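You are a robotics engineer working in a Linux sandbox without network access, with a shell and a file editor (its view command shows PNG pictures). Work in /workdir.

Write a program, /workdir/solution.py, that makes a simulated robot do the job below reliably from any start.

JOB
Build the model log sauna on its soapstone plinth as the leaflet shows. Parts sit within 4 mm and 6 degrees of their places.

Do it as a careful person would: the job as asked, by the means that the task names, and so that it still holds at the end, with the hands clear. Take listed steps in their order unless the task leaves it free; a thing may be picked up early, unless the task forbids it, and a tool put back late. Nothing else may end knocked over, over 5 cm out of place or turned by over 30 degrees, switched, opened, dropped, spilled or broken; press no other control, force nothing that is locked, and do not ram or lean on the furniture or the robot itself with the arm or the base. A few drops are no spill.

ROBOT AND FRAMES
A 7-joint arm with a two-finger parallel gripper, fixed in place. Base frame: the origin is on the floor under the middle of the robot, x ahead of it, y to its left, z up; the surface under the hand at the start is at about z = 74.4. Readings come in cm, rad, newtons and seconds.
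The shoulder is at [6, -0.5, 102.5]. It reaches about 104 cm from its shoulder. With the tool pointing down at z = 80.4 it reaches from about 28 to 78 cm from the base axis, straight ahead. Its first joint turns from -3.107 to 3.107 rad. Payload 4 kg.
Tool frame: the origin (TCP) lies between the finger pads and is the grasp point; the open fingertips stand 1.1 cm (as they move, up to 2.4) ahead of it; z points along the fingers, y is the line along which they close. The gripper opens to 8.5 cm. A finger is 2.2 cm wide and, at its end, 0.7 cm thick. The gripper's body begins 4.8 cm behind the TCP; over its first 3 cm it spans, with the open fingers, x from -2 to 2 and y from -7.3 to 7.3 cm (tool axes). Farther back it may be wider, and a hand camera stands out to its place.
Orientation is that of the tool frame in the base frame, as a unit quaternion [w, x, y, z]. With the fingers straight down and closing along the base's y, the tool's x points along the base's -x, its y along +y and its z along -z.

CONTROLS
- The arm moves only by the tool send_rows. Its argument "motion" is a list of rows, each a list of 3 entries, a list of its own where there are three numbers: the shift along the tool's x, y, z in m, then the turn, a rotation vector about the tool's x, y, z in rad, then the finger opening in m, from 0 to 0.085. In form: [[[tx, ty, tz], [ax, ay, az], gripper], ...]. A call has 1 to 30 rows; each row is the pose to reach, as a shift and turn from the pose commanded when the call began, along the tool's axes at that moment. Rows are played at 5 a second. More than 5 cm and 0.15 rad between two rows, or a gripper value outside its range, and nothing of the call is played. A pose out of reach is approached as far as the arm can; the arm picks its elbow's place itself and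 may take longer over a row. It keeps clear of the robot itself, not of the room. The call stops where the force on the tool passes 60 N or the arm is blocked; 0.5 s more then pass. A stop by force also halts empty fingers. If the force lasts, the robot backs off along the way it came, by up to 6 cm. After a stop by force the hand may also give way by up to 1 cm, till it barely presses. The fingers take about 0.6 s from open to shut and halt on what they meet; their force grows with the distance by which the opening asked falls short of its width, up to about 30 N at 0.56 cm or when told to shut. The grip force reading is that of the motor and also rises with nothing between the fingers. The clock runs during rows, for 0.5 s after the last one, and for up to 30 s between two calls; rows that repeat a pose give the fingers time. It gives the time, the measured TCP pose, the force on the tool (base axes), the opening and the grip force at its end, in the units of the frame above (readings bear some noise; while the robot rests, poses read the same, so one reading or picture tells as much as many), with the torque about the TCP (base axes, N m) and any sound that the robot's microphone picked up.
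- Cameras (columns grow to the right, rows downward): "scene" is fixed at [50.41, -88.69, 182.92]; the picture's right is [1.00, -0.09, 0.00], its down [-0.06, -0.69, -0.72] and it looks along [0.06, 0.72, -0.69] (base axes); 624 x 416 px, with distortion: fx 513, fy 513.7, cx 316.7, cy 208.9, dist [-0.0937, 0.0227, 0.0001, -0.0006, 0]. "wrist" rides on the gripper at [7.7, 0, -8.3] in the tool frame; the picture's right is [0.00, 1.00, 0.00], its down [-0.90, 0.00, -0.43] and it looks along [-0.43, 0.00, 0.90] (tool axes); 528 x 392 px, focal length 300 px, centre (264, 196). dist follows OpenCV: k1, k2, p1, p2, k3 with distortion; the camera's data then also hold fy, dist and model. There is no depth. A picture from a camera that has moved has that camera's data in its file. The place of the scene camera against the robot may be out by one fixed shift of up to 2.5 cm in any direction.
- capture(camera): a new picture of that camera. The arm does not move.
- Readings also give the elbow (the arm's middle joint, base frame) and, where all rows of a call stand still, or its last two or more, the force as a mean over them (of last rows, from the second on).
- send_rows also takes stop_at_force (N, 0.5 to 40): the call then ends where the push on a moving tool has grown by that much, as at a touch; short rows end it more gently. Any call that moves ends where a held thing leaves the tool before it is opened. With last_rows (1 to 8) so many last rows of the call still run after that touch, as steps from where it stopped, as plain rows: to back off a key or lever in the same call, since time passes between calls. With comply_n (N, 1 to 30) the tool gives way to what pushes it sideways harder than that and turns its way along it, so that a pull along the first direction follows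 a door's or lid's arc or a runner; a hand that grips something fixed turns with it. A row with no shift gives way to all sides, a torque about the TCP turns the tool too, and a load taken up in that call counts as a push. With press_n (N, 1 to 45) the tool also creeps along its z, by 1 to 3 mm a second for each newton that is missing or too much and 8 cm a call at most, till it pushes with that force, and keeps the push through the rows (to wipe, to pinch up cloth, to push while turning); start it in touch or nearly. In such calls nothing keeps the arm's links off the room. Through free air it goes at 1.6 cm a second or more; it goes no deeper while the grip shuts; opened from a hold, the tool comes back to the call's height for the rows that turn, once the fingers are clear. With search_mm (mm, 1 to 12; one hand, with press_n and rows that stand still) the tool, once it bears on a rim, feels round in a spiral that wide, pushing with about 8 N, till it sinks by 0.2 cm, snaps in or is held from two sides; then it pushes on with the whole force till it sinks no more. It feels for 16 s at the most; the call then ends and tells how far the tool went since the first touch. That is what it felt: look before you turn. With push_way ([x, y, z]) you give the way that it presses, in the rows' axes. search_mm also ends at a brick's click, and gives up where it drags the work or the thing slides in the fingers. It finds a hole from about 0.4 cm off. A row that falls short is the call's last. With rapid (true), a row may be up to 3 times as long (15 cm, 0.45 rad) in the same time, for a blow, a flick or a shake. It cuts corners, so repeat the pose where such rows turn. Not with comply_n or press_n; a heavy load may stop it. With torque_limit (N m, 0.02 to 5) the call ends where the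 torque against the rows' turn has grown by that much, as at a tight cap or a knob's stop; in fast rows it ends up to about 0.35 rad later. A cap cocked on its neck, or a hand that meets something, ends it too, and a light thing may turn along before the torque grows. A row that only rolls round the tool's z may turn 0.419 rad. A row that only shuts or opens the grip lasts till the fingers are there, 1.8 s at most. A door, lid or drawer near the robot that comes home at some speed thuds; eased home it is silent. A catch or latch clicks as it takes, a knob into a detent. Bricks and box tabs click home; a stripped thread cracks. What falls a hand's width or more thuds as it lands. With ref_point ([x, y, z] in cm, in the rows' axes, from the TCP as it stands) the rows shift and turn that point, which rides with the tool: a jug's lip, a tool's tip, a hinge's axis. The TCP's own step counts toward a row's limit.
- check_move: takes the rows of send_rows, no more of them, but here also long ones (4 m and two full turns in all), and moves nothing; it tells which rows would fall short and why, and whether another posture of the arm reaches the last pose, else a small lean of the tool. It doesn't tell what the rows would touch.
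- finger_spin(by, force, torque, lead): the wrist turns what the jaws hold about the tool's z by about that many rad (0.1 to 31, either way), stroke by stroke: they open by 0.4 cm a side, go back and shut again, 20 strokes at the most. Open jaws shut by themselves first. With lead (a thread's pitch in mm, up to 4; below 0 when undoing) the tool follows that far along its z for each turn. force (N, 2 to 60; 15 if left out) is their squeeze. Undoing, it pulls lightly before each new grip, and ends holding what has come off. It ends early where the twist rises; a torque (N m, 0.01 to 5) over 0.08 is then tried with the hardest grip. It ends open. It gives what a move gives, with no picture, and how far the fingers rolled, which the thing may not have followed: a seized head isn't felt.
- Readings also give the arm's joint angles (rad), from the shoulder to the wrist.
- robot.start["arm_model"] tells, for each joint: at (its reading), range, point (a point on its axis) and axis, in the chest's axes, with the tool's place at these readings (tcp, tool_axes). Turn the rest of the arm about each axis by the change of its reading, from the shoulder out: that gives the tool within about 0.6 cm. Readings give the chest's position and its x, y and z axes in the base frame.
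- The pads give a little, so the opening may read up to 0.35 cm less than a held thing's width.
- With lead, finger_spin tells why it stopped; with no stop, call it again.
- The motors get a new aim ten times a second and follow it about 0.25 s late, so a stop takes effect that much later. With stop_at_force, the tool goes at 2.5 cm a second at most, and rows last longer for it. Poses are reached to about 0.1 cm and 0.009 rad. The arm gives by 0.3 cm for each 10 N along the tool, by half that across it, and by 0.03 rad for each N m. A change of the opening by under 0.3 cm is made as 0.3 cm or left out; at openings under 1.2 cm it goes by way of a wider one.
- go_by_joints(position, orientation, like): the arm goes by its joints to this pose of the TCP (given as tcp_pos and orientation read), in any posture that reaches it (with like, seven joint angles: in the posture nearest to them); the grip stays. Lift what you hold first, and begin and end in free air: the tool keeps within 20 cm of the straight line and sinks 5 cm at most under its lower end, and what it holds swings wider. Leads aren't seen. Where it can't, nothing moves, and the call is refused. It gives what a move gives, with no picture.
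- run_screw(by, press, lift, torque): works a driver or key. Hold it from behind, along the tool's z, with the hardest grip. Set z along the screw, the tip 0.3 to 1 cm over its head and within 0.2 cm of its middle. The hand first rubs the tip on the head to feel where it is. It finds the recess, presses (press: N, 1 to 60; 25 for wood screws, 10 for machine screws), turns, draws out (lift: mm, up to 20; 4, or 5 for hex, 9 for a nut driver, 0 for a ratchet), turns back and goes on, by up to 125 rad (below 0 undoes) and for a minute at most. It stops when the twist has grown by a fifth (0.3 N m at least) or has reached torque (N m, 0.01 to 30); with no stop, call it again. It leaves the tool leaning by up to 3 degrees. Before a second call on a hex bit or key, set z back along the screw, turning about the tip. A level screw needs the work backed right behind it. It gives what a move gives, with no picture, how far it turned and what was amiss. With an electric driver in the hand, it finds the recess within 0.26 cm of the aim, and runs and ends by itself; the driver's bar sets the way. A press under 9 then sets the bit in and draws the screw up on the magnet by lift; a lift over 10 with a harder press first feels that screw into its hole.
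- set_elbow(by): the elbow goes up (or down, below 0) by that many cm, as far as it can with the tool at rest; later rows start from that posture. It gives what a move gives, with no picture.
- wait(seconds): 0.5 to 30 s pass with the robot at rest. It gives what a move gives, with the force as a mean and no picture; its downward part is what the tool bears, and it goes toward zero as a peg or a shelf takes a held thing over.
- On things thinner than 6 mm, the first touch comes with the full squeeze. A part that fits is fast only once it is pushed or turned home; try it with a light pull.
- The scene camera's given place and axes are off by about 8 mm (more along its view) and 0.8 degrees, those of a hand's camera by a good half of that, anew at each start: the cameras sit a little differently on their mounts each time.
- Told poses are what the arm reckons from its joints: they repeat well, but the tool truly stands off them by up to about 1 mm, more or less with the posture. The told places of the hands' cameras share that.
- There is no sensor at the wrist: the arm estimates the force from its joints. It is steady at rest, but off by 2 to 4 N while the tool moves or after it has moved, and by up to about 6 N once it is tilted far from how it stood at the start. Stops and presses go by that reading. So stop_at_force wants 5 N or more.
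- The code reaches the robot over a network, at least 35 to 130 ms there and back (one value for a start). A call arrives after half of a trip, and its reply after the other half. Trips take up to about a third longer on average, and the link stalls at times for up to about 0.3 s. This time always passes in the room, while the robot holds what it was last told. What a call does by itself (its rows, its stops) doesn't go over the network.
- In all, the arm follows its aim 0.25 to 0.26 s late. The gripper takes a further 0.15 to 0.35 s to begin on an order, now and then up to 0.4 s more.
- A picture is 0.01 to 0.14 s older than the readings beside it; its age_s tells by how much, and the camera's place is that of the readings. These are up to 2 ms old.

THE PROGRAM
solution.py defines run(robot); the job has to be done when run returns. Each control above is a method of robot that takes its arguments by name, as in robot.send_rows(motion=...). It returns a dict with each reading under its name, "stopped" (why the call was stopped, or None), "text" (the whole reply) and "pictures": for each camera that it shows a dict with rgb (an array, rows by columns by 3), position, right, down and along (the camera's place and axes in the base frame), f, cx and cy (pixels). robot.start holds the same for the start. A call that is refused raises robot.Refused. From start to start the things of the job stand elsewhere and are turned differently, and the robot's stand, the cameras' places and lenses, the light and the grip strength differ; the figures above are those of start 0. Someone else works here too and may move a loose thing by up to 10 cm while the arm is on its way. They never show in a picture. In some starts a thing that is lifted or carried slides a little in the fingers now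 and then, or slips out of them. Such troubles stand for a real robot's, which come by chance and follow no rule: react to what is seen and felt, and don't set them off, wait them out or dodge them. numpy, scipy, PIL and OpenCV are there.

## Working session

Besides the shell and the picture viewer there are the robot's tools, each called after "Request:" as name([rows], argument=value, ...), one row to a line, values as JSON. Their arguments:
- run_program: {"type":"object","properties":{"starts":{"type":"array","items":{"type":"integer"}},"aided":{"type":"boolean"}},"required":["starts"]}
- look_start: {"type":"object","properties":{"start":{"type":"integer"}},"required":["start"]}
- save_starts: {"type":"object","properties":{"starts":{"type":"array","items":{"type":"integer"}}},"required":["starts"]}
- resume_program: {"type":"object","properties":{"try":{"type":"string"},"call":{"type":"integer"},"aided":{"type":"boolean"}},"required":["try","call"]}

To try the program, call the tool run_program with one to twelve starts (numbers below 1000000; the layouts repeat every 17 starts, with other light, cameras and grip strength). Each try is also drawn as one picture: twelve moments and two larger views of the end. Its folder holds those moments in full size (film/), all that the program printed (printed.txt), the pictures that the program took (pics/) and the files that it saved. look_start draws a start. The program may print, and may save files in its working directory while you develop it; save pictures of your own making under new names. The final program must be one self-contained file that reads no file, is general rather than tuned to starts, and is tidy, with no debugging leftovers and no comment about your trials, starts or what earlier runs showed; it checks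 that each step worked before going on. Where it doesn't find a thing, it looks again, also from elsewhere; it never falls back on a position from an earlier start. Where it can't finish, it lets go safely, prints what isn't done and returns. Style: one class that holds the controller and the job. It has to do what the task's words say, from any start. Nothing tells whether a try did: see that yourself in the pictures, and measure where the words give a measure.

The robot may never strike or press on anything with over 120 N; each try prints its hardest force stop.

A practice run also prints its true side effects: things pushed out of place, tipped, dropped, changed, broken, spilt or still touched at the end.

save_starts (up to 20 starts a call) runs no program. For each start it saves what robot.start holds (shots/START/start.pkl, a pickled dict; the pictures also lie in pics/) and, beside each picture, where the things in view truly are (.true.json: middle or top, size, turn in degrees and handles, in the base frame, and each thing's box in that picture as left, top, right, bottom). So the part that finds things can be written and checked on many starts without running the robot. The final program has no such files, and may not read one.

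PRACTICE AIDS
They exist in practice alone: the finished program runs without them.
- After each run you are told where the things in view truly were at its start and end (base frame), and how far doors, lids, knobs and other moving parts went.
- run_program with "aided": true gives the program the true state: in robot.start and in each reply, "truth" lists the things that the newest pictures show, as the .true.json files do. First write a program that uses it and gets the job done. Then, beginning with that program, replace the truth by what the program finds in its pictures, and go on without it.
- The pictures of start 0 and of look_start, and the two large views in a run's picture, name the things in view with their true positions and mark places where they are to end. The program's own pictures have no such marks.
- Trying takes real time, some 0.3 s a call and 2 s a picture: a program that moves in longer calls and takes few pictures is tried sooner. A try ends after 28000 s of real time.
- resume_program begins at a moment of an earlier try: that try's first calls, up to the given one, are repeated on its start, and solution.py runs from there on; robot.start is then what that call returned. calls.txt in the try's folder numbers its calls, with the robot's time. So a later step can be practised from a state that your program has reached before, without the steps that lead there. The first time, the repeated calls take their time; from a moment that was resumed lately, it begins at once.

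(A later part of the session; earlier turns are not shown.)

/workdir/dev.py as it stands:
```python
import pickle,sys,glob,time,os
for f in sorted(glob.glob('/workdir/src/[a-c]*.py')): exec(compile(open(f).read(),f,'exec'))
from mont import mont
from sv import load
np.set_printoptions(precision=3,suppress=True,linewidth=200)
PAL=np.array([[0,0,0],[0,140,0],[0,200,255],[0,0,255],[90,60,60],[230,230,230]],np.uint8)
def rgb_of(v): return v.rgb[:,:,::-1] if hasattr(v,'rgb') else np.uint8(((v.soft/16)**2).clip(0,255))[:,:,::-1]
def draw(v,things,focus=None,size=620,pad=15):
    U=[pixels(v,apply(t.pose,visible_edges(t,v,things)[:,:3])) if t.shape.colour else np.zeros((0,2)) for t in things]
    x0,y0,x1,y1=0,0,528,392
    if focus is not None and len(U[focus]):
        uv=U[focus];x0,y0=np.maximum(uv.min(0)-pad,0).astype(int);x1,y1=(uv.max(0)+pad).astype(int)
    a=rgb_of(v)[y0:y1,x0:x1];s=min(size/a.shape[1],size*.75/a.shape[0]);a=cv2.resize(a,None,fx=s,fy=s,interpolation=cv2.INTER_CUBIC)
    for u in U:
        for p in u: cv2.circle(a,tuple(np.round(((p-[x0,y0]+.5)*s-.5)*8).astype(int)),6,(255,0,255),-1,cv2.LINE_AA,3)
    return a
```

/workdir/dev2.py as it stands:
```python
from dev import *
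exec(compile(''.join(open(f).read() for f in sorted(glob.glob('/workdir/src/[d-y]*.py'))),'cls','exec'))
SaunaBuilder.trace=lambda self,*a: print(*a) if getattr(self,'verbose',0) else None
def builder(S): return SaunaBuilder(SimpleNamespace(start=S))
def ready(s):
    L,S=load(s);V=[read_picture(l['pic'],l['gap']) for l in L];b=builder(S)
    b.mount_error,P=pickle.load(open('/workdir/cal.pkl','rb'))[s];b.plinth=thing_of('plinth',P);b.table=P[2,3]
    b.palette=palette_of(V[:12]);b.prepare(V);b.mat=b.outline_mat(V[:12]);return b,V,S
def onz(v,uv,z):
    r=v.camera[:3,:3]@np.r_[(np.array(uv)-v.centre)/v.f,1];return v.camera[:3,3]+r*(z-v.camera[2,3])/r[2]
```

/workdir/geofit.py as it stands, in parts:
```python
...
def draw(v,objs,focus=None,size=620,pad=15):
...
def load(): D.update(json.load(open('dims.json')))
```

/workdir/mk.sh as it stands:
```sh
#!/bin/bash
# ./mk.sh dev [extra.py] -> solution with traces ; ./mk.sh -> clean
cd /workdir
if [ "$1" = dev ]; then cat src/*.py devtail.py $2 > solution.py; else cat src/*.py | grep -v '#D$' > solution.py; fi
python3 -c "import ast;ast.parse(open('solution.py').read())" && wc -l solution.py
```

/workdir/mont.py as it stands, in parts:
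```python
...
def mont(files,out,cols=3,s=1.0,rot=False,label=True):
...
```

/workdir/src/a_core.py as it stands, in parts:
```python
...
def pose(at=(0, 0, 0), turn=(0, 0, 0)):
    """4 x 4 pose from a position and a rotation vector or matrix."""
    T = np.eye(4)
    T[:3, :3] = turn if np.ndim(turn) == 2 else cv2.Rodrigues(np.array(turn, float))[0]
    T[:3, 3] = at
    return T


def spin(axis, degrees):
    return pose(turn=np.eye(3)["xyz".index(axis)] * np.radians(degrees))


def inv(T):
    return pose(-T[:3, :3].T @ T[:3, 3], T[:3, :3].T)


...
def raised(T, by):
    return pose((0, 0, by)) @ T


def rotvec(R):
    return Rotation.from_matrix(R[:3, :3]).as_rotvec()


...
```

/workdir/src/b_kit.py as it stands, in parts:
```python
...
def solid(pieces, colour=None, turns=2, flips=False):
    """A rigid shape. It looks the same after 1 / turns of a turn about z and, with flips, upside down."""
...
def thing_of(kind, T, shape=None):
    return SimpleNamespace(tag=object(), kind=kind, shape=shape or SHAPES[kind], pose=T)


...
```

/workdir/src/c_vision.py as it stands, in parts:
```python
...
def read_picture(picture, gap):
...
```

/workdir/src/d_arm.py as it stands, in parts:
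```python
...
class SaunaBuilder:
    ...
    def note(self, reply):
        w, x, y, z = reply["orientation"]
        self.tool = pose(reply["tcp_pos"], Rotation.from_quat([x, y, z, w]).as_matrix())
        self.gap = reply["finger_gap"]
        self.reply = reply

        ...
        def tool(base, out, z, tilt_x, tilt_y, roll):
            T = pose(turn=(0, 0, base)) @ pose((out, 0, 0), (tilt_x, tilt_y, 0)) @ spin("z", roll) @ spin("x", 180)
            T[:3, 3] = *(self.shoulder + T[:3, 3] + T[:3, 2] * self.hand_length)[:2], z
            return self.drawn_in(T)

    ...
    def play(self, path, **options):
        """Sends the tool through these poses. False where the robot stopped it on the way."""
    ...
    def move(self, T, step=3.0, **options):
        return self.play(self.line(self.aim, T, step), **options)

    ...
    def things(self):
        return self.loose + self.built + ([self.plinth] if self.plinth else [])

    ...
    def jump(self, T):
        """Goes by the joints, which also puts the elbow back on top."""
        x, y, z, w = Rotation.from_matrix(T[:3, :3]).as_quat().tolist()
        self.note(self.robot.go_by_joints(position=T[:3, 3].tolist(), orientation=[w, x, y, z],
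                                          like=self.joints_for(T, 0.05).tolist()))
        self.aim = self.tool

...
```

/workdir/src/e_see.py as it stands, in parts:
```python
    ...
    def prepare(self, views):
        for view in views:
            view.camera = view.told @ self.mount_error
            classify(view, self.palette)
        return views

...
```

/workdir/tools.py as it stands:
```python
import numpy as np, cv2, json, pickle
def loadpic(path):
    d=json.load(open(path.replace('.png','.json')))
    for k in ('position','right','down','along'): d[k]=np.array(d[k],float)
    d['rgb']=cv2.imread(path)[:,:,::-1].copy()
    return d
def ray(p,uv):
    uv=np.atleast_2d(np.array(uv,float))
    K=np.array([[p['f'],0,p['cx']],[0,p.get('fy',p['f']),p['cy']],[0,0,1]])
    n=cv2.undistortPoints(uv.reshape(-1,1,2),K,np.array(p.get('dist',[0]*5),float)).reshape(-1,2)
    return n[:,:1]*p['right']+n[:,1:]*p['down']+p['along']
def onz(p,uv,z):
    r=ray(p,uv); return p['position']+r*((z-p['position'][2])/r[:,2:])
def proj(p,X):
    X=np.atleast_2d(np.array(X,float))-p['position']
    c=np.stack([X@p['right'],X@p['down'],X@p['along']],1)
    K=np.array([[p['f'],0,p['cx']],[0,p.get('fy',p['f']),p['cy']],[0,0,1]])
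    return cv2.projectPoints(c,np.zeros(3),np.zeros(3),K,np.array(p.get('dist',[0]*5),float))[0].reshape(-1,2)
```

View /workdir/runs/008_start104/film.png

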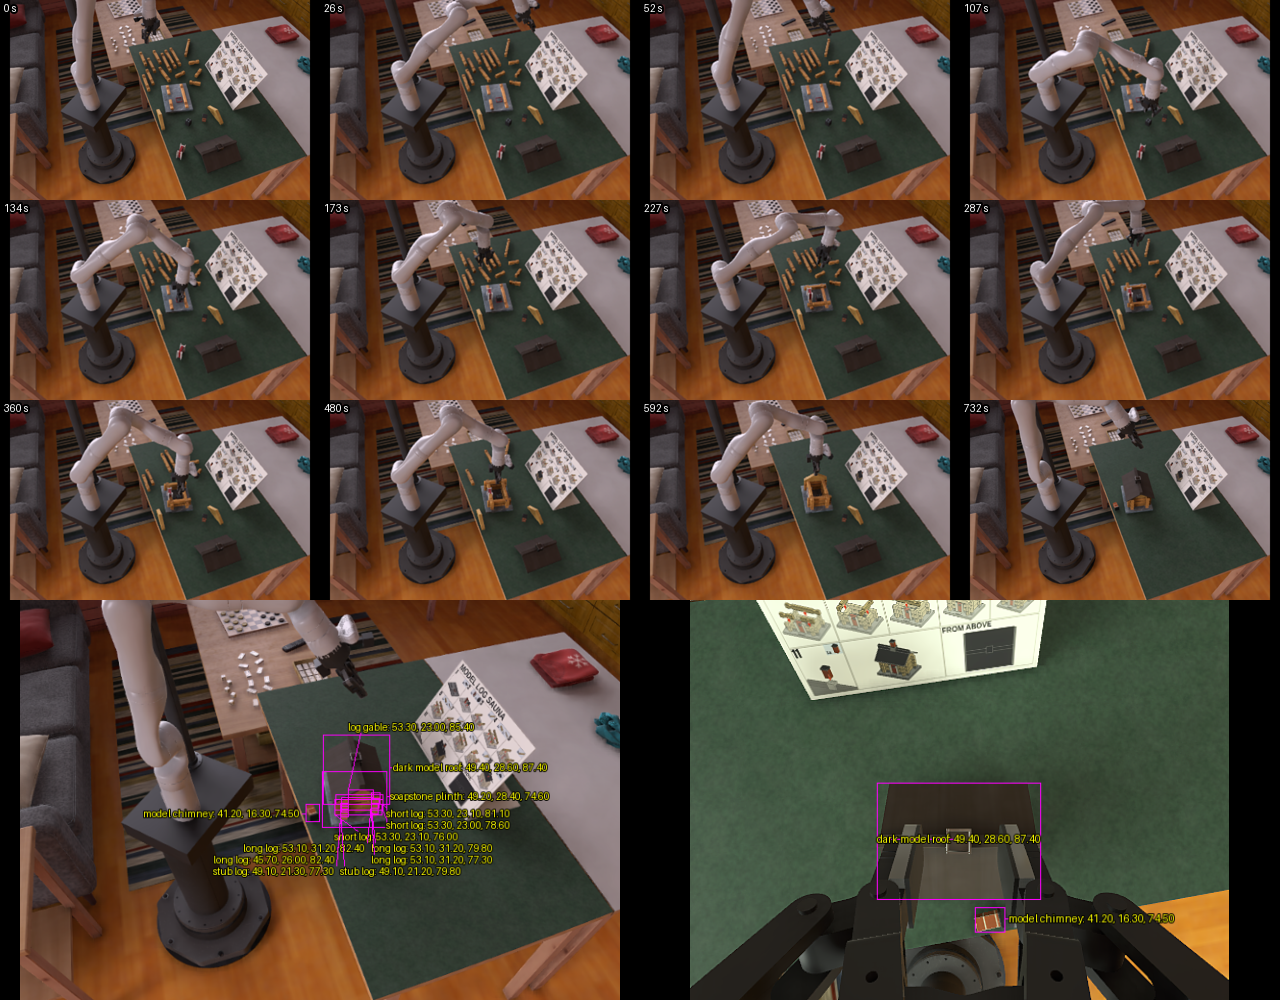

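```bash
cd /workdir && grep -v guess runs/008_start104/trace.txt | cut -c1-260 | head -64; echo ...; grep -v guess runs/008_start104/trace.txt | cut -c1-260 | tail -34
```

```text
  43 survey 15 5 0.80 [49.38 28.61 73.16] [('chimney', 1), ('door', 1), ('gable', 2), ('leaflet', 1), ('long log', 4), ('roof', 1), ('short log', 6), ('stove', 1), ('stub log', 4)]
  43 choose stove [63.52 13.98 73.16] cost 0.00 0.01 4.3 [0.   0.   3.57] [ 0.  0. -1.]
  45   confirm stove 0.89 0.15 1.6 [0. 0. 0. 0. 8. 3.]
  47   at [-0.13 -0.06 -0.01] [ 0.06  0.99 -0.36  1.26  0.37  0.96  0.87] [ 0.24  0.95  0.    1.27 -0.    0.91  1.12]
  48   gap 2.8 29.8 [-1.3, -2.7, -0.6]
  51   hold 0.93 [-0.06  0.04  0.14] [-0.    0.81  0.4 ] 2.8
  51   base 0.78 [ 0.01 -0.  ] -0.01
  51   settle 1.348 1.15
  52   settle 0.063 0.28
  53   settle 0.111 0.19
  54   settle 0.071 0.56
  56   play 0.45 0.2 time: 120.7 | tcp_pos: [51.73, 26.86, 78.75] | orientation: [0.001, 0.952, 0.306, -0.007] | wrist_force: [-1.8, -1.9, 1.1] | moment: [0.33, -0.19, -0.01] | finger_gap: 2.8 | grip_force: 29.2 | joint angles: [0.426, 0.827, -0.176, 1.508, 0.
  56   down False [ 0.04 -0.    0.47] 0.19 [-1.8, -1.9, 1.1]
  57   hold 0.82 [-0.05  0.03 -0.26] [0.02 8.24 0.37] 2.8
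  57   seat 0.76 8.2 [0.04 0.32 0.77]
  59   hold 0.88 [-0.25 -0.02  0.48] [ 0.01 -0.83 -0.99] 2.8
  59   base 0.80 [ 0.04 -0.02] -0.03
  59   settle 1.423 7.47
  60   settle 0.063 0.27
  61   settle 0.102 0.30
  62   settle 0.029 0.45
  64   play 0.50 0.1 time: 126.6 | tcp_pos: [52.08, 27.14, 78.9] | orientation: [0.022, 0.951, 0.301, -0.068] | wrist_force: [-1.1, -2.4, -0.6] | moment: [0.4, -0.03, -0.2] | finger_gap: 2.8 | grip_force: 29.7 | joint angles: [0.449, 0.909, -0.169, 1.321, 0.16
  64   down False [-0.01 -0.03  0.46] 0.25 [-1.1, -2.4, -0.6]
  65   hold 0.72 [ 0.    0.01 -0.12] [0.   2.14 0.78] 2.8
  65   seat 0.57 2.2 [-0.    0.07  0.57]
  67   hold 0.90 [ 0.29 -0.03 -0.28] [-0.01 -6.2  -0.54] 2.8
  67   base 0.90 [ 0.01 -0.  ] -0.02
  67   settle 1.927 4.04
  68   settle 0.120 0.10
  69   settle 0.072 0.10
  70   settle 0.060 0.10
  72   down True [-0.05 -0.07  0.14] 0.41 [-3.1, -1.9, 1.6]
  73   hold 0.83 [-0.19  0.04  0.24] [-0.    0.23 -0.13] 2.8
  73   seat 0.30 0.5 [ 0.07 -0.26 -0.09]
  77   placed 0.90 0.62 2.9
  77 choose door [67.56 -5.38 73.16] cost 0.00 0.15 2.8 [-0.    0.    6.63] [ 0.  0. -1.]
  79   confirm door 0.72 0.01 0.0 [ 0.  0.  0. 10.  2. 11.]
  81   at [0.01 0.06 0.15] [ 0.05  0.98  0.31  1.14 -0.3   1.07 -1.24] [-0.09  0.96  0.    1.13 -0.    1.05 -1.43]
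  82   gap 1.2 29.7 [-0.5, -0.4, -1.0]
  85   hold 0.80 [-0.12 -0.02 -0.09] [0.01 0.78 0.86] 1.2
  85   base 0.84 [-0.01 -0.01] -0.01
  85   settle 1.593 1.12
  86   settle 0.103 0.45
  87   settle 0.101 0.68
  88   settle 0.094 0.37
  90   down True [ 0.04 -0.    0.06] 0.26 [-0.8, -1.9, 0.9]
  91   hold 0.79 [ 0.07  0.05 -0.02] [ 0.01 -0.72 -1.09] 1.2
  91   seat 0.10 1.2 [0.04 0.01 0.08]
  95   placed 0.73 0.06 1.0
  95 choose short log [33.47 42.83 73.16] cost 0.00 0.01 3.4 [ 0.   -0.    2.92] [ 0.  0. -1.]
  98   confirm short log 0.85 0.05 0.3 [ 0.  0. 29.  0.  0.  0.]
 100   at [ 0.02 -0.04 -0.  ] [ 0.66  0.92 -0.58  1.61  0.64  0.81  1.03] [ 1.    0.82  0.    1.63 -0.    0.7   1.54]
 101   gap 1.8 26.7 [-1.5, -0.7, 0.4]
 104   hold 0.84 [-0.01  0.03 -0.02] [-0.    0.2   0.04] 1.8
 104   base 0.87 [-0.   -0.03] -0.00
 104   settle 1.532 0.26
 105   settle 0.070 0.26
 106   settle 0.084 0.43
 107   settle 0.078 0.26
 109   down True [-0.01  0.05  0.03] 0.29 [-1.4, 0.5, 0.6]
 110   hold 0.90 [ 0.    0.   -0.01] [ 0.    0.17 -0.04] 1.8
 110   seat 0.08 0.1 [0.05 0.06 0.03]
 114   placed 0.88 0.10 0.9
 114 choose short log [12.89 49.93 73.16] cost 0.92 2.61 3.4 [ 2.29 -0.    2.53] [-0.13  0.12 -0.98]
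...
 465   seat 0.07 0.6 [ 0.06  0.01 -0.03]
 468 choose chimney [61.14 36.28 73.16] cost 0.00 0.00 4.2 [-0.    0.    5.28] [ 0.  0. -1.]
 470   confirm chimney 0.84 0.10 2.5 [ 0.  0.  0.  0. 11.  0.]
 472   at [-0.05 -0.09  0.11] [ 0.44  1.13 -0.41  0.88  0.39  1.2  -0.22] [ 0.58  1.09  0.    0.89 -0.    1.16 -0.03]
 473   gap 2.68 29.7 [-1.5, -1.2, 2.1]
 476   hold 0.82 [-0.07  0.04  0.12] [ -0.   -10.73   0.18] 2.68
 476   base 0.00 [0. 0.] -0.00
 476   settle 1.375 10.73
 477   settle 0.074 0.42
 478   settle 0.119 0.26
 479   settle 0.062 0.32
 481   play 0.70 0.3 time: 714.8 | tcp_pos: [49.19, 28.53, 96.39] | orientation: [-0.031, 0.948, 0.304, 0.089] | wrist_force: [-0.6, -1.7, 1.2] | moment: [0.14, -0.06, -0.07] | finger_gap: 2.68 | grip_force: 29.8 | joint angles: [0.202, 0.501, -0.564, 1.576, 0
 481   down False [0.01 0.01 0.71] 0.42 [-0.6, -1.7, 1.2]
 482   hold 0.86 [-0.1  -0.02  0.17] [-0.    0.21  0.06] 2.68
 482   seat 0.53 0.4 [-0.04 -0.02  0.53]
 484   hold 0.90 [-0.3  -0.03  0.49] [ -0.02 -19.51  -0.12] 2.68
 484   base 0.00 [0. 0.] -0.00
 484   settle 0.963 19.23
 485   settle 0.032 0.34
 486   settle 0.096 0.44
 487   settle 0.073 0.43
 489   down True [-0.04 -0.01  0.08] 0.36 [-1.3, -0.7, 1.5]
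 490   hold 1.00 [-0.56 -0.    0.6 ] [-0.   -1.35 -0.15] 2.68
 490   seat 0.78 1.2 [ 0.01 -0.3  -0.74]
 492   hold 1.00 [-0.01  0.    0.01] [-0.   -0.09  0.04] 2.68
 492   base 0.00 [0. 0.] -0.00
 492   settle 0.688 1.35
 493   settle 0.079 0.50
 494   settle 0.072 0.45
 495   settle 0.069 0.25
 497   down True [ 0.01  0.07 -0.11] 0.43 [0.2, -0.8, -0.2]
 498   hold 1.00 [ 0.01  0.   -0.02] [ 0.   -0.06  0.03] 2.68
 498   seat 0.05 0.4 [-0.02  0.02 -0.03]
 502   placed 0.71 0.12 0.5
```

```bash
cd /workdir && cat >> dev2.py <<'E'
import tools
def restore(b, st):
    un = lambda p: p and thing_of(p[0], p[1], p[2] and solid(p[2]))
    for k in ('grip', 'mount_error', 'palette', 'table', 'mat', 'hold', 'width','gap'): setattr(b, k, st[k])
    b.plinth = un(st['plinth']); b.held = un(st['held']); b.loose = [un(p) for p in st['loose']]; b.built = [un(p) for p in st['built']]
_S0=None
@functools.cache
def snaps(run): return pickle.load(open(rundir(run)+'/snaps.pkl','rb'))[0]
def rundir(run): return sorted(glob.glob('/workdir/runs/*'+str(run)+'*' if '_' in str(run) else '/workdir/runs/*_start%s'%run))[-1]
def at(run,n,state=None):
    global _S0
    if _S0 is None: _S0=pickle.load(open('/workdir/shots/0/start.pkl','rb'))
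    b=builder(_S0);st=snaps(run)[n];restore(b,snaps(run)[state or n]);b.gap=st['gap']
    p=tools.loadpic(rundir(run)+'/pics/%03d_wrist.png'%(n+1));v=read_picture(p,st['gap']);v.rgb=p['rgb']
    b.aim=b.tool=v.tool
    return b,b.prepare([v])[0]
E
cat > show.py <<'E'
# show.py RUN cols size overlay n1 n2 ...
from dev2 import *
run,cols,size,ov=sys.argv[1],int(sys.argv[2]),int(sys.argv[3]),int(sys.argv[4]);ims=[]
for n in map(int,sys.argv[5:]):
    b,v=at(run,n);T=b.things() if ov==2 else []
    if b.held and ov: b.held.pose=v.tool@b.hold;T=T+[b.held]
    a=draw(v,T,None,size);cv2.putText(a,str(n),(3,16),0,.55,(255,255,0),1);ims.append(a)
mont(ims,'v/m.png',cols)
E
python3 show.py 104 4 450 1 51 57 77 85 476 482 484 490; grep -E "placed|park|rescan|LOST" runs/008_start104/trace.txt | tr '\n' ';'; grep -E "down " runs/008_start104/trace.txt | cut -c6-50 | tr '\n' ';'
```

```text
  77   placed 0.90 0.62 2.9;  95   placed 0.73 0.06 1.0; 114   placed 0.88 0.10 0.9; 132   placed 0.78 0.18 1.7; 150   placed 0.94 0.18 2.5; 169   placed 0.91 0.24 2.0; 187   placed 0.91 0.05 0.8; 206   placed 0.87 0.14 1.6; 223   placed 0.84 0.10 1.7; 250   placed 0.87 0.18 3.3; 268   placed 0.87 0.15 2.8; 288   placed 0.88 0.12 0.9; 306   placed 0.90 0.16 1.4; 324   placed 0.79 0.12 2.1; 343   placed 0.85 0.12 1.3; 361   placed 0.91 0.13 0.9; 380   placed 0.96 0.27 0.3; 398   placed 0.97 0.18 0.3; 417   placed 0.79 0.19 0.2; 457   park [61.14 36.28 73.16]; 502   placed 0.71 0.12 0.5;  down False [ 0.04 -0.    0.47] 0.19 [-1.8, ;  down False [-0.01 -0.03  0.46] 0.25 [-1.1, ;  down True [-0.05 -0.07  0.14] 0.41 [-3.1, -;  down True [ 0.04 -0.    0.06] 0.26 [-0.8, -;  down True [-0.01  0.05  0.03] 0.29 [-1.4, 0;  down True [-0.02  0.04  0.06] 0.23 [-1.5, -;  down True [ 0.   -0.02  0.04] 0.35 [-2.7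, -;  down True [0.01 0.12 0.03] 0.42 [-2.1, -0.7;  down True [-0.07  0.    0.03] 0.42 [-2.4, -;  down True [-0.01 -0.04  0.03] 0.30 [-1.4, -;  down True [-0.01  0.    0.03] 0.16 [-1.9, -;  down False [ 0.05 -0.03  2.51] 0.34 [-2.3, ;  down True [-0.01  0.03  0.08] 0.12 [-1.6, -;  down True [-0.03  0.01  0.09] 0.20 [-0.5, -;  down True [-0.01  0.    0.23] 0.84 [-1.4, -;  down True [-0.01  0.01  0.04] 0.25 [-1.9, -;  down True [-0.06  0.02  0.06] 0.37 [-2.2, -;  down True [ 0.07 -0.01  0.03] 0.50 [-0.7, -;  down True [ 0.03  0.02 -0.02] 0.29 [-1.9, -;  down True [-0.02 -0.03  0.05] 0.45 [-1.5, -;  down True [-0.04 -0.02  0.  ] 0.44 [-1.4, -;  down True [-0.01 -0.01  0.  ] 0.28 [-1.2, -;  down False [-0.04  0.01  0.9 ] 0.19 [-1.7, ;  down False [0.04 0.05 0.71] 0.43 [-1.7, -1.;  down False [-0.05 -0.03  0.87] 0.20 [-1.0, ;  down False [ 0.03 -0.04  0.74] 0.25 [-1.2, ;  down True [-0.07  0.01 -0.  ] 0.32 [-0.4, -;  down False [0.01 0.01 0.71] 0.42 [-0.6, -1.;  down True [-0.04 -0.01  0.08] 0.36 [-1.3, -;  down True [ 0.01  0.07 -0.11] 0.43 [0.2, -0;Traceback (most recent call last):
  File "/workdir/show.py", line 5, in <module>
    b,v=at(run,n);T=b.things() if ov==2 else []
        ~~^^^^^^^
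  File "/workdir/dev2.py", line 24, in at
    p=tools.loadpic(rundir(run)+'/pics/%03d_wrist.png'%(n+1));v=read_picture(p,st['gap']);v.rgb=p['rgb']
  File "/workdir/tools.py", line 3, in loadpic
    d=json.load(open(path.replace('.png','.json')))
                ~~~~^^^^^^^^^^^^^^^^^^^^^^^^^^^^^^
FileNotFoundError: [Errno 2] No such file or directory: '/workdir/runs/008_start104/pics/052_wrist.json'
```

View /workdir/v/m.png

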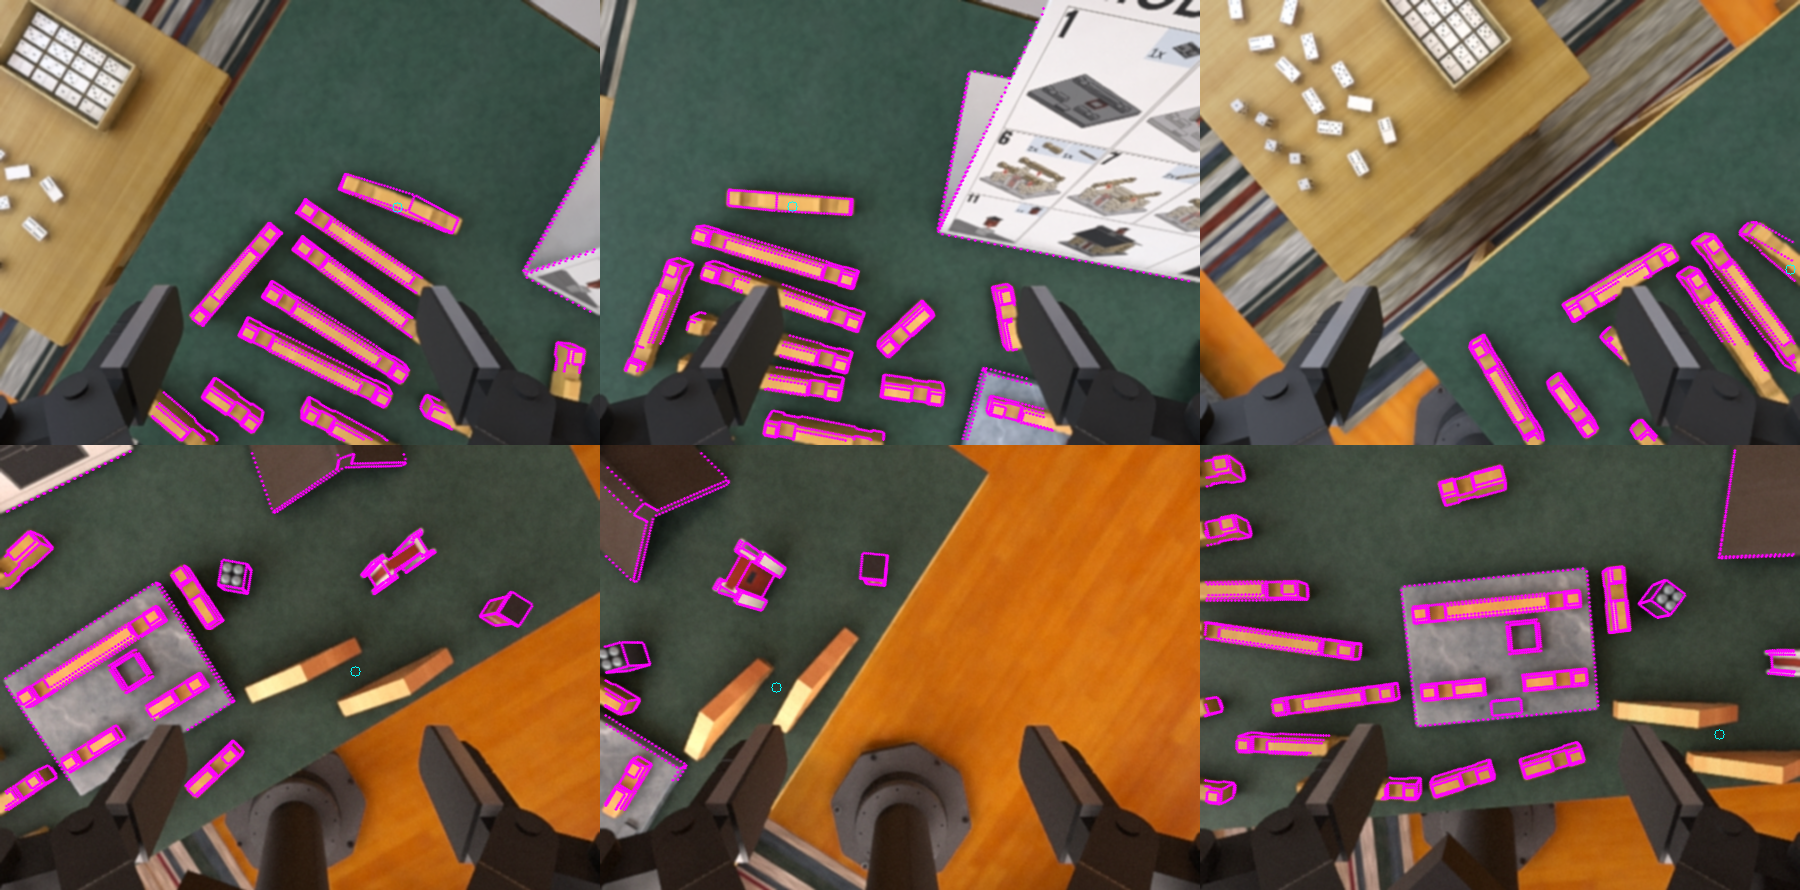

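```bash
cd /workdir && sed -i "s/%(n+1))/%n)/" dev2.py && rm v/m.png && python3 show.py 104 4 450 1 51 57 77 85 476 482 484 490; sed -n '44,60p' runs/008_start104/calls.txt | tr '\n' ';'; grep play runs/008_start104/trace.txt | head -1 | cut -c250-
```

```text
44 106.7 s send_rows;45 106.8 s capture;46 108.1 s send_rows;47 110.1 s send_rows;48 111.5 s send_rows;49 112.6 s send_rows;50 115.8 s send_rows;51 115.9 s capture;52 117.0 s send_rows;53 117.7 s send_rows;54 118.5 s send_rows;55 119.2 s send_rows;56 120.7 s send_rows;57 120.8 s capture;58 121.8 s send_rows;59 121.8 s capture;60 122.9 s send_rows;, 1.508, 0.175, 0.836, -0.044] | elbow: [34.39, 12.3, 131.0] | joints allow a turn about the tool's z of: [3.84, -3.665] | chest position: [0.0, 0.01, 102.47] | chest axes: [[1.0, 0.0, 0.0], [0.Traceback (most recent call last):
  File "/workdir/show.py", line 5, in <module>
    b,v=at(run,n);T=b.things() if ov==2 else []
        ~~^^^^^^^
  File "/workdir/dev2.py", line 24, in at
    p=tools.loadpic(rundir(run)+'/pics/%03d_wrist.png'%n);v=read_picture(p,st['gap']);v.rgb=p['rgb']
  File "/workdir/tools.py", line 3, in loadpic
    d=json.load(open(path.replace('.png','.json')))
                ~~~~^^^^^^^^^^^^^^^^^^^^^^^^^^^^^^
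FileNotFoundError: [Errno 2] No such file or directory: '/workdir/runs/008_start104/pics/051_wrist.json'
```

View /workdir/v/m.png

```text
The path /workdir/v/m.png does not exist. Please provide a valid path.
```

```bash
cd /workdir && ls runs/008_start104/pics | grep png | tr '\n' ' ' | cut -c1-1500; echo; ls runs/008_start104; python3 -c "
import pickle;s,t=pickle.load(open('runs/008_start104/snaps.pkl','rb'));print(list(s))"; df -h . | tail -1; du -sh runs/008_start104
```

```text
000_scene.png 000_wrist.png 004_wrist.png 006_wrist.png 009_wrist.png 011_wrist.png 014_wrist.png 016_wrist.png 019_wrist.png 021_wrist.png 024_wrist.png 026_wrist.png 029_wrist.png 031_wrist.png 034_wrist.png 038_wrist.png 041_wrist.png 045_wrist.png 048_wrist.png 050_wrist.png 053_wrist.png 055_wrist.png 058_wrist.png 065_wrist.png 072_wrist.png 074_wrist.png 081_wrist.png 083_wrist.png 089_wrist.png 094_wrist.png 097_wrist.png 104_wrist.png 110_wrist.png 115_wrist.png 119_wrist.png 126_wrist.png 132_wrist.png 136_wrist.png 139_wrist.png 146_wrist.png 152_wrist.png 156_wrist.png 159_wrist.png 165_wrist.png 172_wrist.png 176_wrist.png 179_wrist.png 187_wrist.png 193_wrist.png 197_wrist.png 200_wrist.png 206_wrist.png 212_wrist.png 217_wrist.png 220_wrist.png 227_wrist.png 233_wrist.png 237_wrist.png 240_wrist.png 246_wrist.png 251_wrist.png 256_wrist.png 258_wrist.png 266_wrist.png 272_wrist.png 274_wrist.png 280_wrist.png 284_wrist.png 287_wrist.png 293_wrist.png 299_wrist.png 303_wrist.png 307_wrist.png 314_wrist.png 320_wrist.png 325_wrist.png 327_wrist.png 333_wrist.png 340_wrist.png 344_wrist.png 346_wrist.png 352_wrist.png 358_wrist.png 363_wrist.png 365_wrist.png 372_wrist.png 379_wrist.png 383_wrist.png 385_wrist.png 391_wrist.png 397_wrist.png 402_wrist.png 405_wrist.png 411_wrist.png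 417_wrist.png 422_wrist.png 424_wrist.png 430_wrist.png 436_wrist.png 440_wrist.png 444_wrist.png 450_wrist.png 456_wrist.png 460_wrist.png 462_wrist.png 469_wrist.png 475_wrist.png 47

calls.txt
film
film.png
pics
printed.txt
snaps.pkl
solution.py
trace.txt
[3, 5, 7, 9, 11, 13, 15, 17, 19, 21, 23, 25, 27, 30, 32, 35, 37, 39, 41, 43, 45, 51, 57, 59, 65, 67, 73, 77, 79, 85, 91, 95, 98, 104, 110, 114, 116, 122, 128, 132, 134, 140, 146, 150, 152, 159, 165, 169, 171, 177, 183, 187, 190, 196, 202, 206, 208, 214, 219, 223, 225, 232, 238, 240, 246, 250, 252, 258, 264, 268, 271, 278, 284, 288, 290, 296, 302, 306, 308, 314, 320, 324, 326, 333, 339, 343, 345, 351, 357, 361, 364, 370, 376, 380, 382, 388, 394, 398, 401, 407, 413, 417, 419, 425, 431, 433, 439, 441, 447, 449, 455, 457, 459, 465, 470, 476, 482, 484, 490, 492, 498, 502]
/dev/vda        252G  2.0G   80G   3% /
39M	runs/008_start104
```

```bash
cd /workdir && sed -i "s#p=tools.loadpic(rundir(run)+'/pics/%03d_wrist.png'%n)#p=tools.loadpic(sorted(glob.glob(rundir(run)+'/pics/*_wrist.png'),key=lambda f:int(f.split('/')[-1].split('_')[0]))[list(snaps(run)).index(n)-len(snaps(run))])#" dev2.py && python3 show.py 104 4 450 1 51 57 77 85 476 482 484 490
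```

```text
(no output)
```

View /workdir/v/m.png

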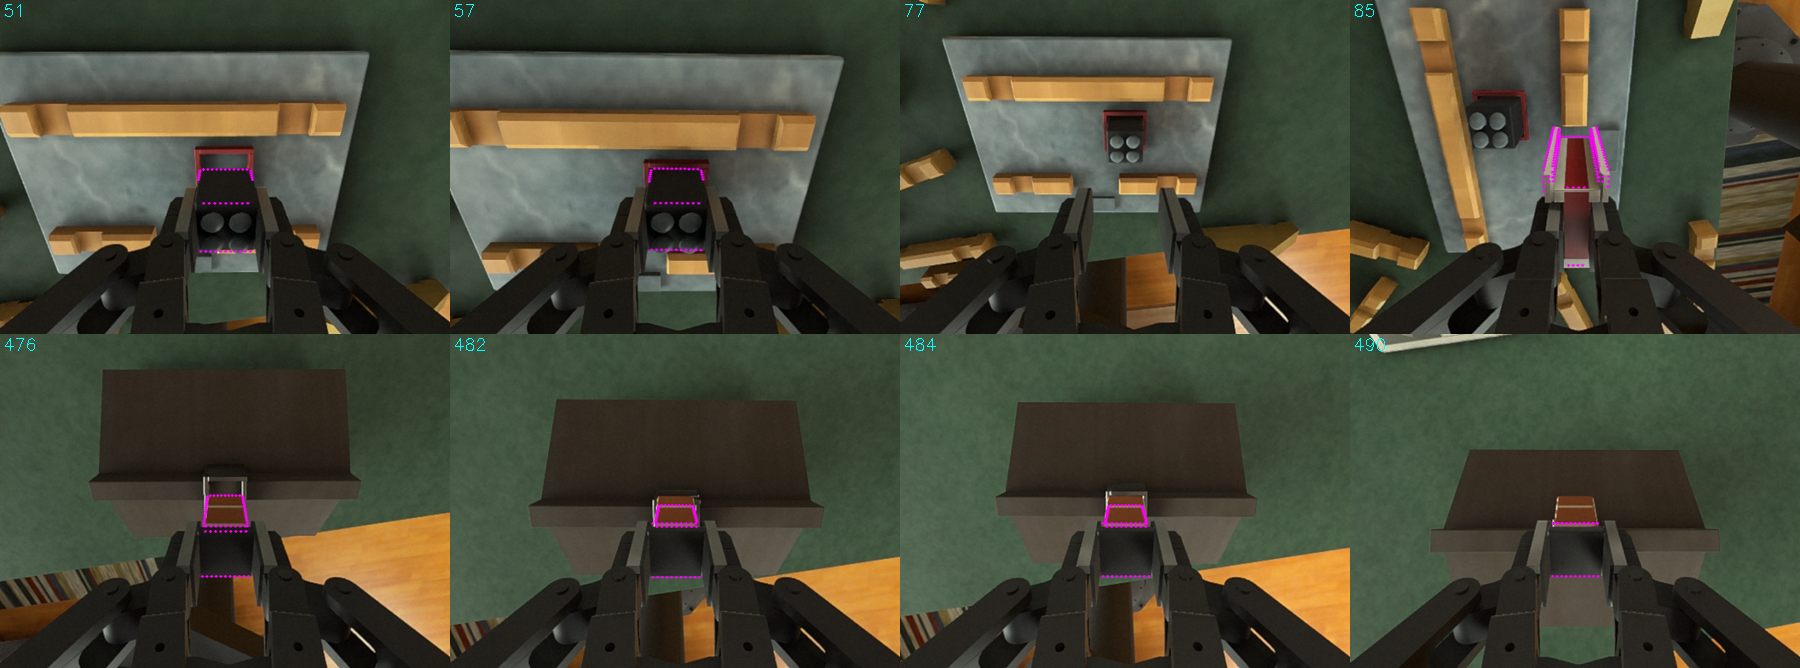

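```bash
cd /workdir && cat > exp1.py <<'E'
def EXPERIMENT(b):
    T0=pose((50,28,100))@spin('z',35)@spin('x',180)
    b.jump(T0);b.aim=T0
    def rep(tag,T): b.trace(tag,((b.tool[:3,3]-T[:3,3])*10).round(1),np.degrees(rotvec(b.tool@inv(T))).round(2))
    rep('jump',T0)
    for i in range(3): b.play([b.aim]);rep(' hold',T0)
    for d in ((3,0,0),(0,0,0),(0,3,0),(0,0,0),(0,0,3),(0,0,0)):
        T=pose(d)@T0;b.move(T,1.5);rep('move %s'%(d,),T)
        for i in range(2): b.play([b.aim]);rep(' hold',T)
        b.note(b.robot.wait(seconds=2));rep(' wait',T)
    for k in range(8):
        T=pose((0.03*(k+1),0,0))@T0;b.move(T);rep('step x %.1f'%(.3*(k+1)),T0)
    b.move(raised(T0,3));rep('up',raised(T0,3))
    for k in range(10):
        T=raised(T0,3-.3*(k+1));b.move(T,.15);rep('desc',T)
    for st in (1,.4,.15):
        b.move(pose((2,2,3))@T0);b.move(raised(T0,3));b.move(T0,st,stop_at_force=8);rep('force desc %s'%st,T0)
E
./mk.sh dev exp1.py
```

```text
1142 solution.py
```

Request:
run_program(starts=[104], aided=true)

```text
start 104: the program ran to its end; ended at 71 s after 56 calls; force stops 0; side effects: none; picture: runs/009_start104/film.png
truly, at the start (base frame, cm): soapstone plinth middle [49.2, 28.4, 74.6], turned -55.0 degrees; short log middle [12.9, 49.9, 74.6], turned -44.0 degrees; short log middle [26.0, 36.2, 74.6], turned -43.0 degrees; short log middle [21.4, 46.7, 74.6], turned -42.0 degrees; short log middle [26.3, 30.5, 74.6], turned 135.0 degrees; short log middle [20.9, 56.0, 74.6], turned -43.0 degrees; short log middle [33.5, 42.8, 74.6], turned -35.0 degrees; long log middle [29.1, 53.9, 74.6], turned -45.0 degrees; long log middle [30.2, 58.6, 74.6], turned -43.0 degrees; long log middle [32.3, 62.4, 74.6], turned -44.0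 degrees; long log middle [36.1, 75.8, 74.6], turned -75.0 degrees; stub log middle [43.0, 47.5, 74.6], turned 62.0 degrees; stub log middle [53.4, 54.3, 74.6], turned -95.0 degrees; stub log middle [46.7, 62.9, 74.6], turned 42.0 degrees; stub log middle [54.9, 44.6, 74.6], turned -167.0 degrees; log gable middle [47.9, 9.2, 76.2], turned -49.0 degrees
truly, at the end (base frame, cm): soapstone plinth middle [49.2, 28.4, 74.6], turned -55.0 degrees; short log middle [12.9, 49.9, 74.6], turned -44.0 degrees; short log middle [26.0, 36.2, 74.6], turned -43.0 degrees; short log middle [21.4, 46.7, 74.6], turned -42.0 degrees; short log middle [26.3, 30.5, 74.6], turned 135.0 degrees; short log middle [20.9, 56.0, 74.6], turned -43.0 degrees; short log middle [33.5, 42.8, 74.6], turned -35.0 degrees; long log middle [29.1, 53.9, 74.6], turned -45.0 degrees; long log middle [30.2, 58.6, 74.6], turned -43.0 degrees; long log middle [32.3, 62.4, 74.6], turned -44.0 degrees; stub log middle [43.0, 47.5, 74.6], turned 62.0 degrees; stub log middle [53.4, 54.3, 74.6], turned -95.0 degrees; stub log middle [46.7, 62.9, 74.6], turned 42.0 degrees; stub log middle [54.9, 44.6, 74.6], turned -167.0 degrees; log gable middle [47.9, 9.2, 76.2], turned -49.0 degrees; log gable middle [75.3, 26.4, 76.2], turned 144.0 degrees
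built 0 calls 56 real 43 cpu 0 lost 0
```

```bash
cd /workdir && cat $(ls -d runs/*start104 | tail -1)/trace.txt | cut -c5- | tr -s ' ' | paste - - 
```

```text
 jump [0.2 0.3 0.4] [-0.03 0.11 0.17]	 hold [0.1 0.4 0.4] [0. 0. 0.28]
 hold [0.1 0.4 0.5] [0. 0. 0.28]	 hold [0.1 0.4 0.5] [0. 0. 0.28]
 move (3, 0, 0) [ 0.5 -0.4 -0.1] [ 0.07 0.14 -0.2 ]	 hold [ 0.1 -0.3 0.2] [-0.03 0.11 -0.09]
 hold [ 0.1 -0.3 0.2] [-0.03 0.11 -0.09]	 wait [ 0.1 -0.3 0.1] [-0.03 0.11 -0.09]
 move (0, 0, 0) [ 0.2 -0.2 0.5] [ 0. 0. -0.09]	 hold [ 0. -0.2 0.4] [-0.03 0.11 -0.09]
 hold [ 0. -0.1 0.3] [-0.03 0.11 -0.09]	 wait [ 0. -0.2 0.3] [-0.03 0.11 -0.09]
 move (0, 3, 0) [-0.2 -0.2 -0.5] [-0.03 0.11 -0.09]	 hold [-0.4 0. -0.3] [ 0.07 0.14 -0.09]
 hold [-0.4 0. -0.3] [ 0.07 0.14 -0.09]	 wait [-0.4 0. -0.4] [-0.03 0.11 -0.09]
 move (0, 0, 0) [-0.5 -0.4 -0.3] [ 0.07 0.14 -0.09]	 hold [-0.5 -0.2 0.1] [-0.03 0.11 -0.09]
 hold [-0.5 -0.2 -0.1] [-0.03 0.11 -0.09]	 wait [-0.5 -0.2 0. ] [-0.03 0.11 -0.09]
 move (0, 0, 3) [-0.2 0.1 0.9] [ 0. 0. -0.09]	 hold [-0.1 0. 0.2] [-0.03 0.11 -0.09]
 hold [-0.1 0. 0.2] [-0.03 0.11 -0.09]	 wait [-0.1 0. 0.2] [-0.03 0.11 -0.09]
 move (0, 0, 0) [-0.3 0. -0.3] [-0.18 0.18 -0.09]	 hold [-0.2 0. 0.5] [-0.03 0.11 -0.09]
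 hold [-0.2 0. 0.5] [-0.03 0.11 -0.09]	 wait [-0.2 0. 0.5] [-0.03 0.11 -0.09]
 step x 0.3 [-0.2 0. 0.4] [-0.03 0.11 -0.09]	 step x 0.6 [0.7 0.5 0.7] [-0.03 0.11 -0.09]
 step x 0.9 [0.5 0.4 0.5] [-0.03 0.11 -0.09]	 step x 1.2 [ 1.1 -0.7 0.2] [ 0.07 0.14 -0.09]
 step x 1.5 [ 1.1 -0.6 0.3] [-0.03 0.11 -0.09]	 step x 1.8 [ 1.1 -0.6 0.2] [-0.03 0.11 -0.09]
 step x 2.1 [ 2. -0.1 0.4] [-0.03 0.11 -0.09]	 step x 2.4 [ 1.9 -0.2 0.4] [-0.03 0.11 -0.09]
 up [-0.5 -0.1 0.1] [ 0. 0. -0.09]	 desc [-0.2 0. -0.1] [-0.03 0.11 -0.09]
 desc [-0.2 -0.1 0.3] [-0.03 0.11 -0.09]	 desc [-0.2 -0.4 0.1] [-0.03 0.11 -0.09]
 desc [-0.1 0.1 0.5] [-0.03 0.11 -0.09]	 desc [ 0. -0.3 -0.4] [-0.03 0.11 -0.09]
 desc [-0.1 -0.1 -0.2] [-0.03 0.11 -0.09]	 desc [ 0. -0.1 0.5] [-0.03 0.11 -0.09]
 desc [ 0.1 -0.2 0. ] [-0.03 0.11 -0.09]	 desc [0.2 0.1 0.4] [-0.03 0.11 -0.09]
 desc [ 0. 0. -0.3] [-0.03 0.11 -0.09]	 force desc 1 [-0.1 -1.2 -0.2] [-0.03 0.11 -0.09]
 force desc 0.4 [-0.2 -0.4 0. ] [-0.03 0.11 -0.09]	 force desc 0.15 [-0.1 -0.8 -0.1] [-0.03 0.11 -0.09]
```

```bash
cd /workdir && cat > t11.py <<'E'
from dev2 import *
s,tr=pickle.load(open('runs/008_start104/snaps.pkl','rb'));seen={}
for n,T in tr.items():
    for t in T:
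        k=(t['name'],round(t['centre'][2]))
        if k not in seen and ' log' not in t['name']: seen[k]=1;print(n,{a:b for a,b in t.items() if 'box' not in a})
ims=[]
for n,(x0,y0,x1,y1) in ((45,(200,120,330,250)),(51,(190,165,340,315)),(470,(200,130,330,260)),(476,(190,145,340,295)),(85,(190,135,340,285)),(502,(190,100,340,250))):
    b,v=at('008_',n);a=v.rgb[y0:y1,x0:x1,::-1];a=np.uint8(255*(a/255.)**.6);ims.append(cv2.resize(a,(560,560),interpolation=cv2.INTER_CUBIC))
mont(ims,'v/m.png',3)
E
python3 t11.py
```

```text
3 {'name': 'soapstone plinth', 'centre': [49.2, 28.4, 74.6], 'size': [21.6, 16.5, 2.7], 'yaw': -55.0, 'tilt': 0, 'foot_top_z': [73.3, 76.0]}
3 {'name': 'log gable', 'centre': [47.9, 9.2, 76.2], 'size': [14.0, 1.8, 5.9], 'yaw': -49.0, 'tilt': 0, 'foot_top_z': [73.3, 79.2]}
370 {'name': 'log gable', 'centre': [45.5, 34.1, 88.3], 'size': [14.0, 1.8, 5.9], 'yaw': -145.0, 'tilt': 0, 'foot_top_z': [85.3, 91.2]}
376 {'name': 'log gable', 'centre': [45.4, 34.1, 85.5], 'size': [14.0, 1.8, 5.9], 'yaw': -145.0, 'tilt': 0, 'foot_top_z': [82.6, 88.4]}
380 {'name': 'log gable', 'centre': [45.4, 34.1, 85.4], 'size': [14.0, 1.8, 5.9], 'yaw': -145.0, 'tilt': 0, 'foot_top_z': [82.5, 88.3]}
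```

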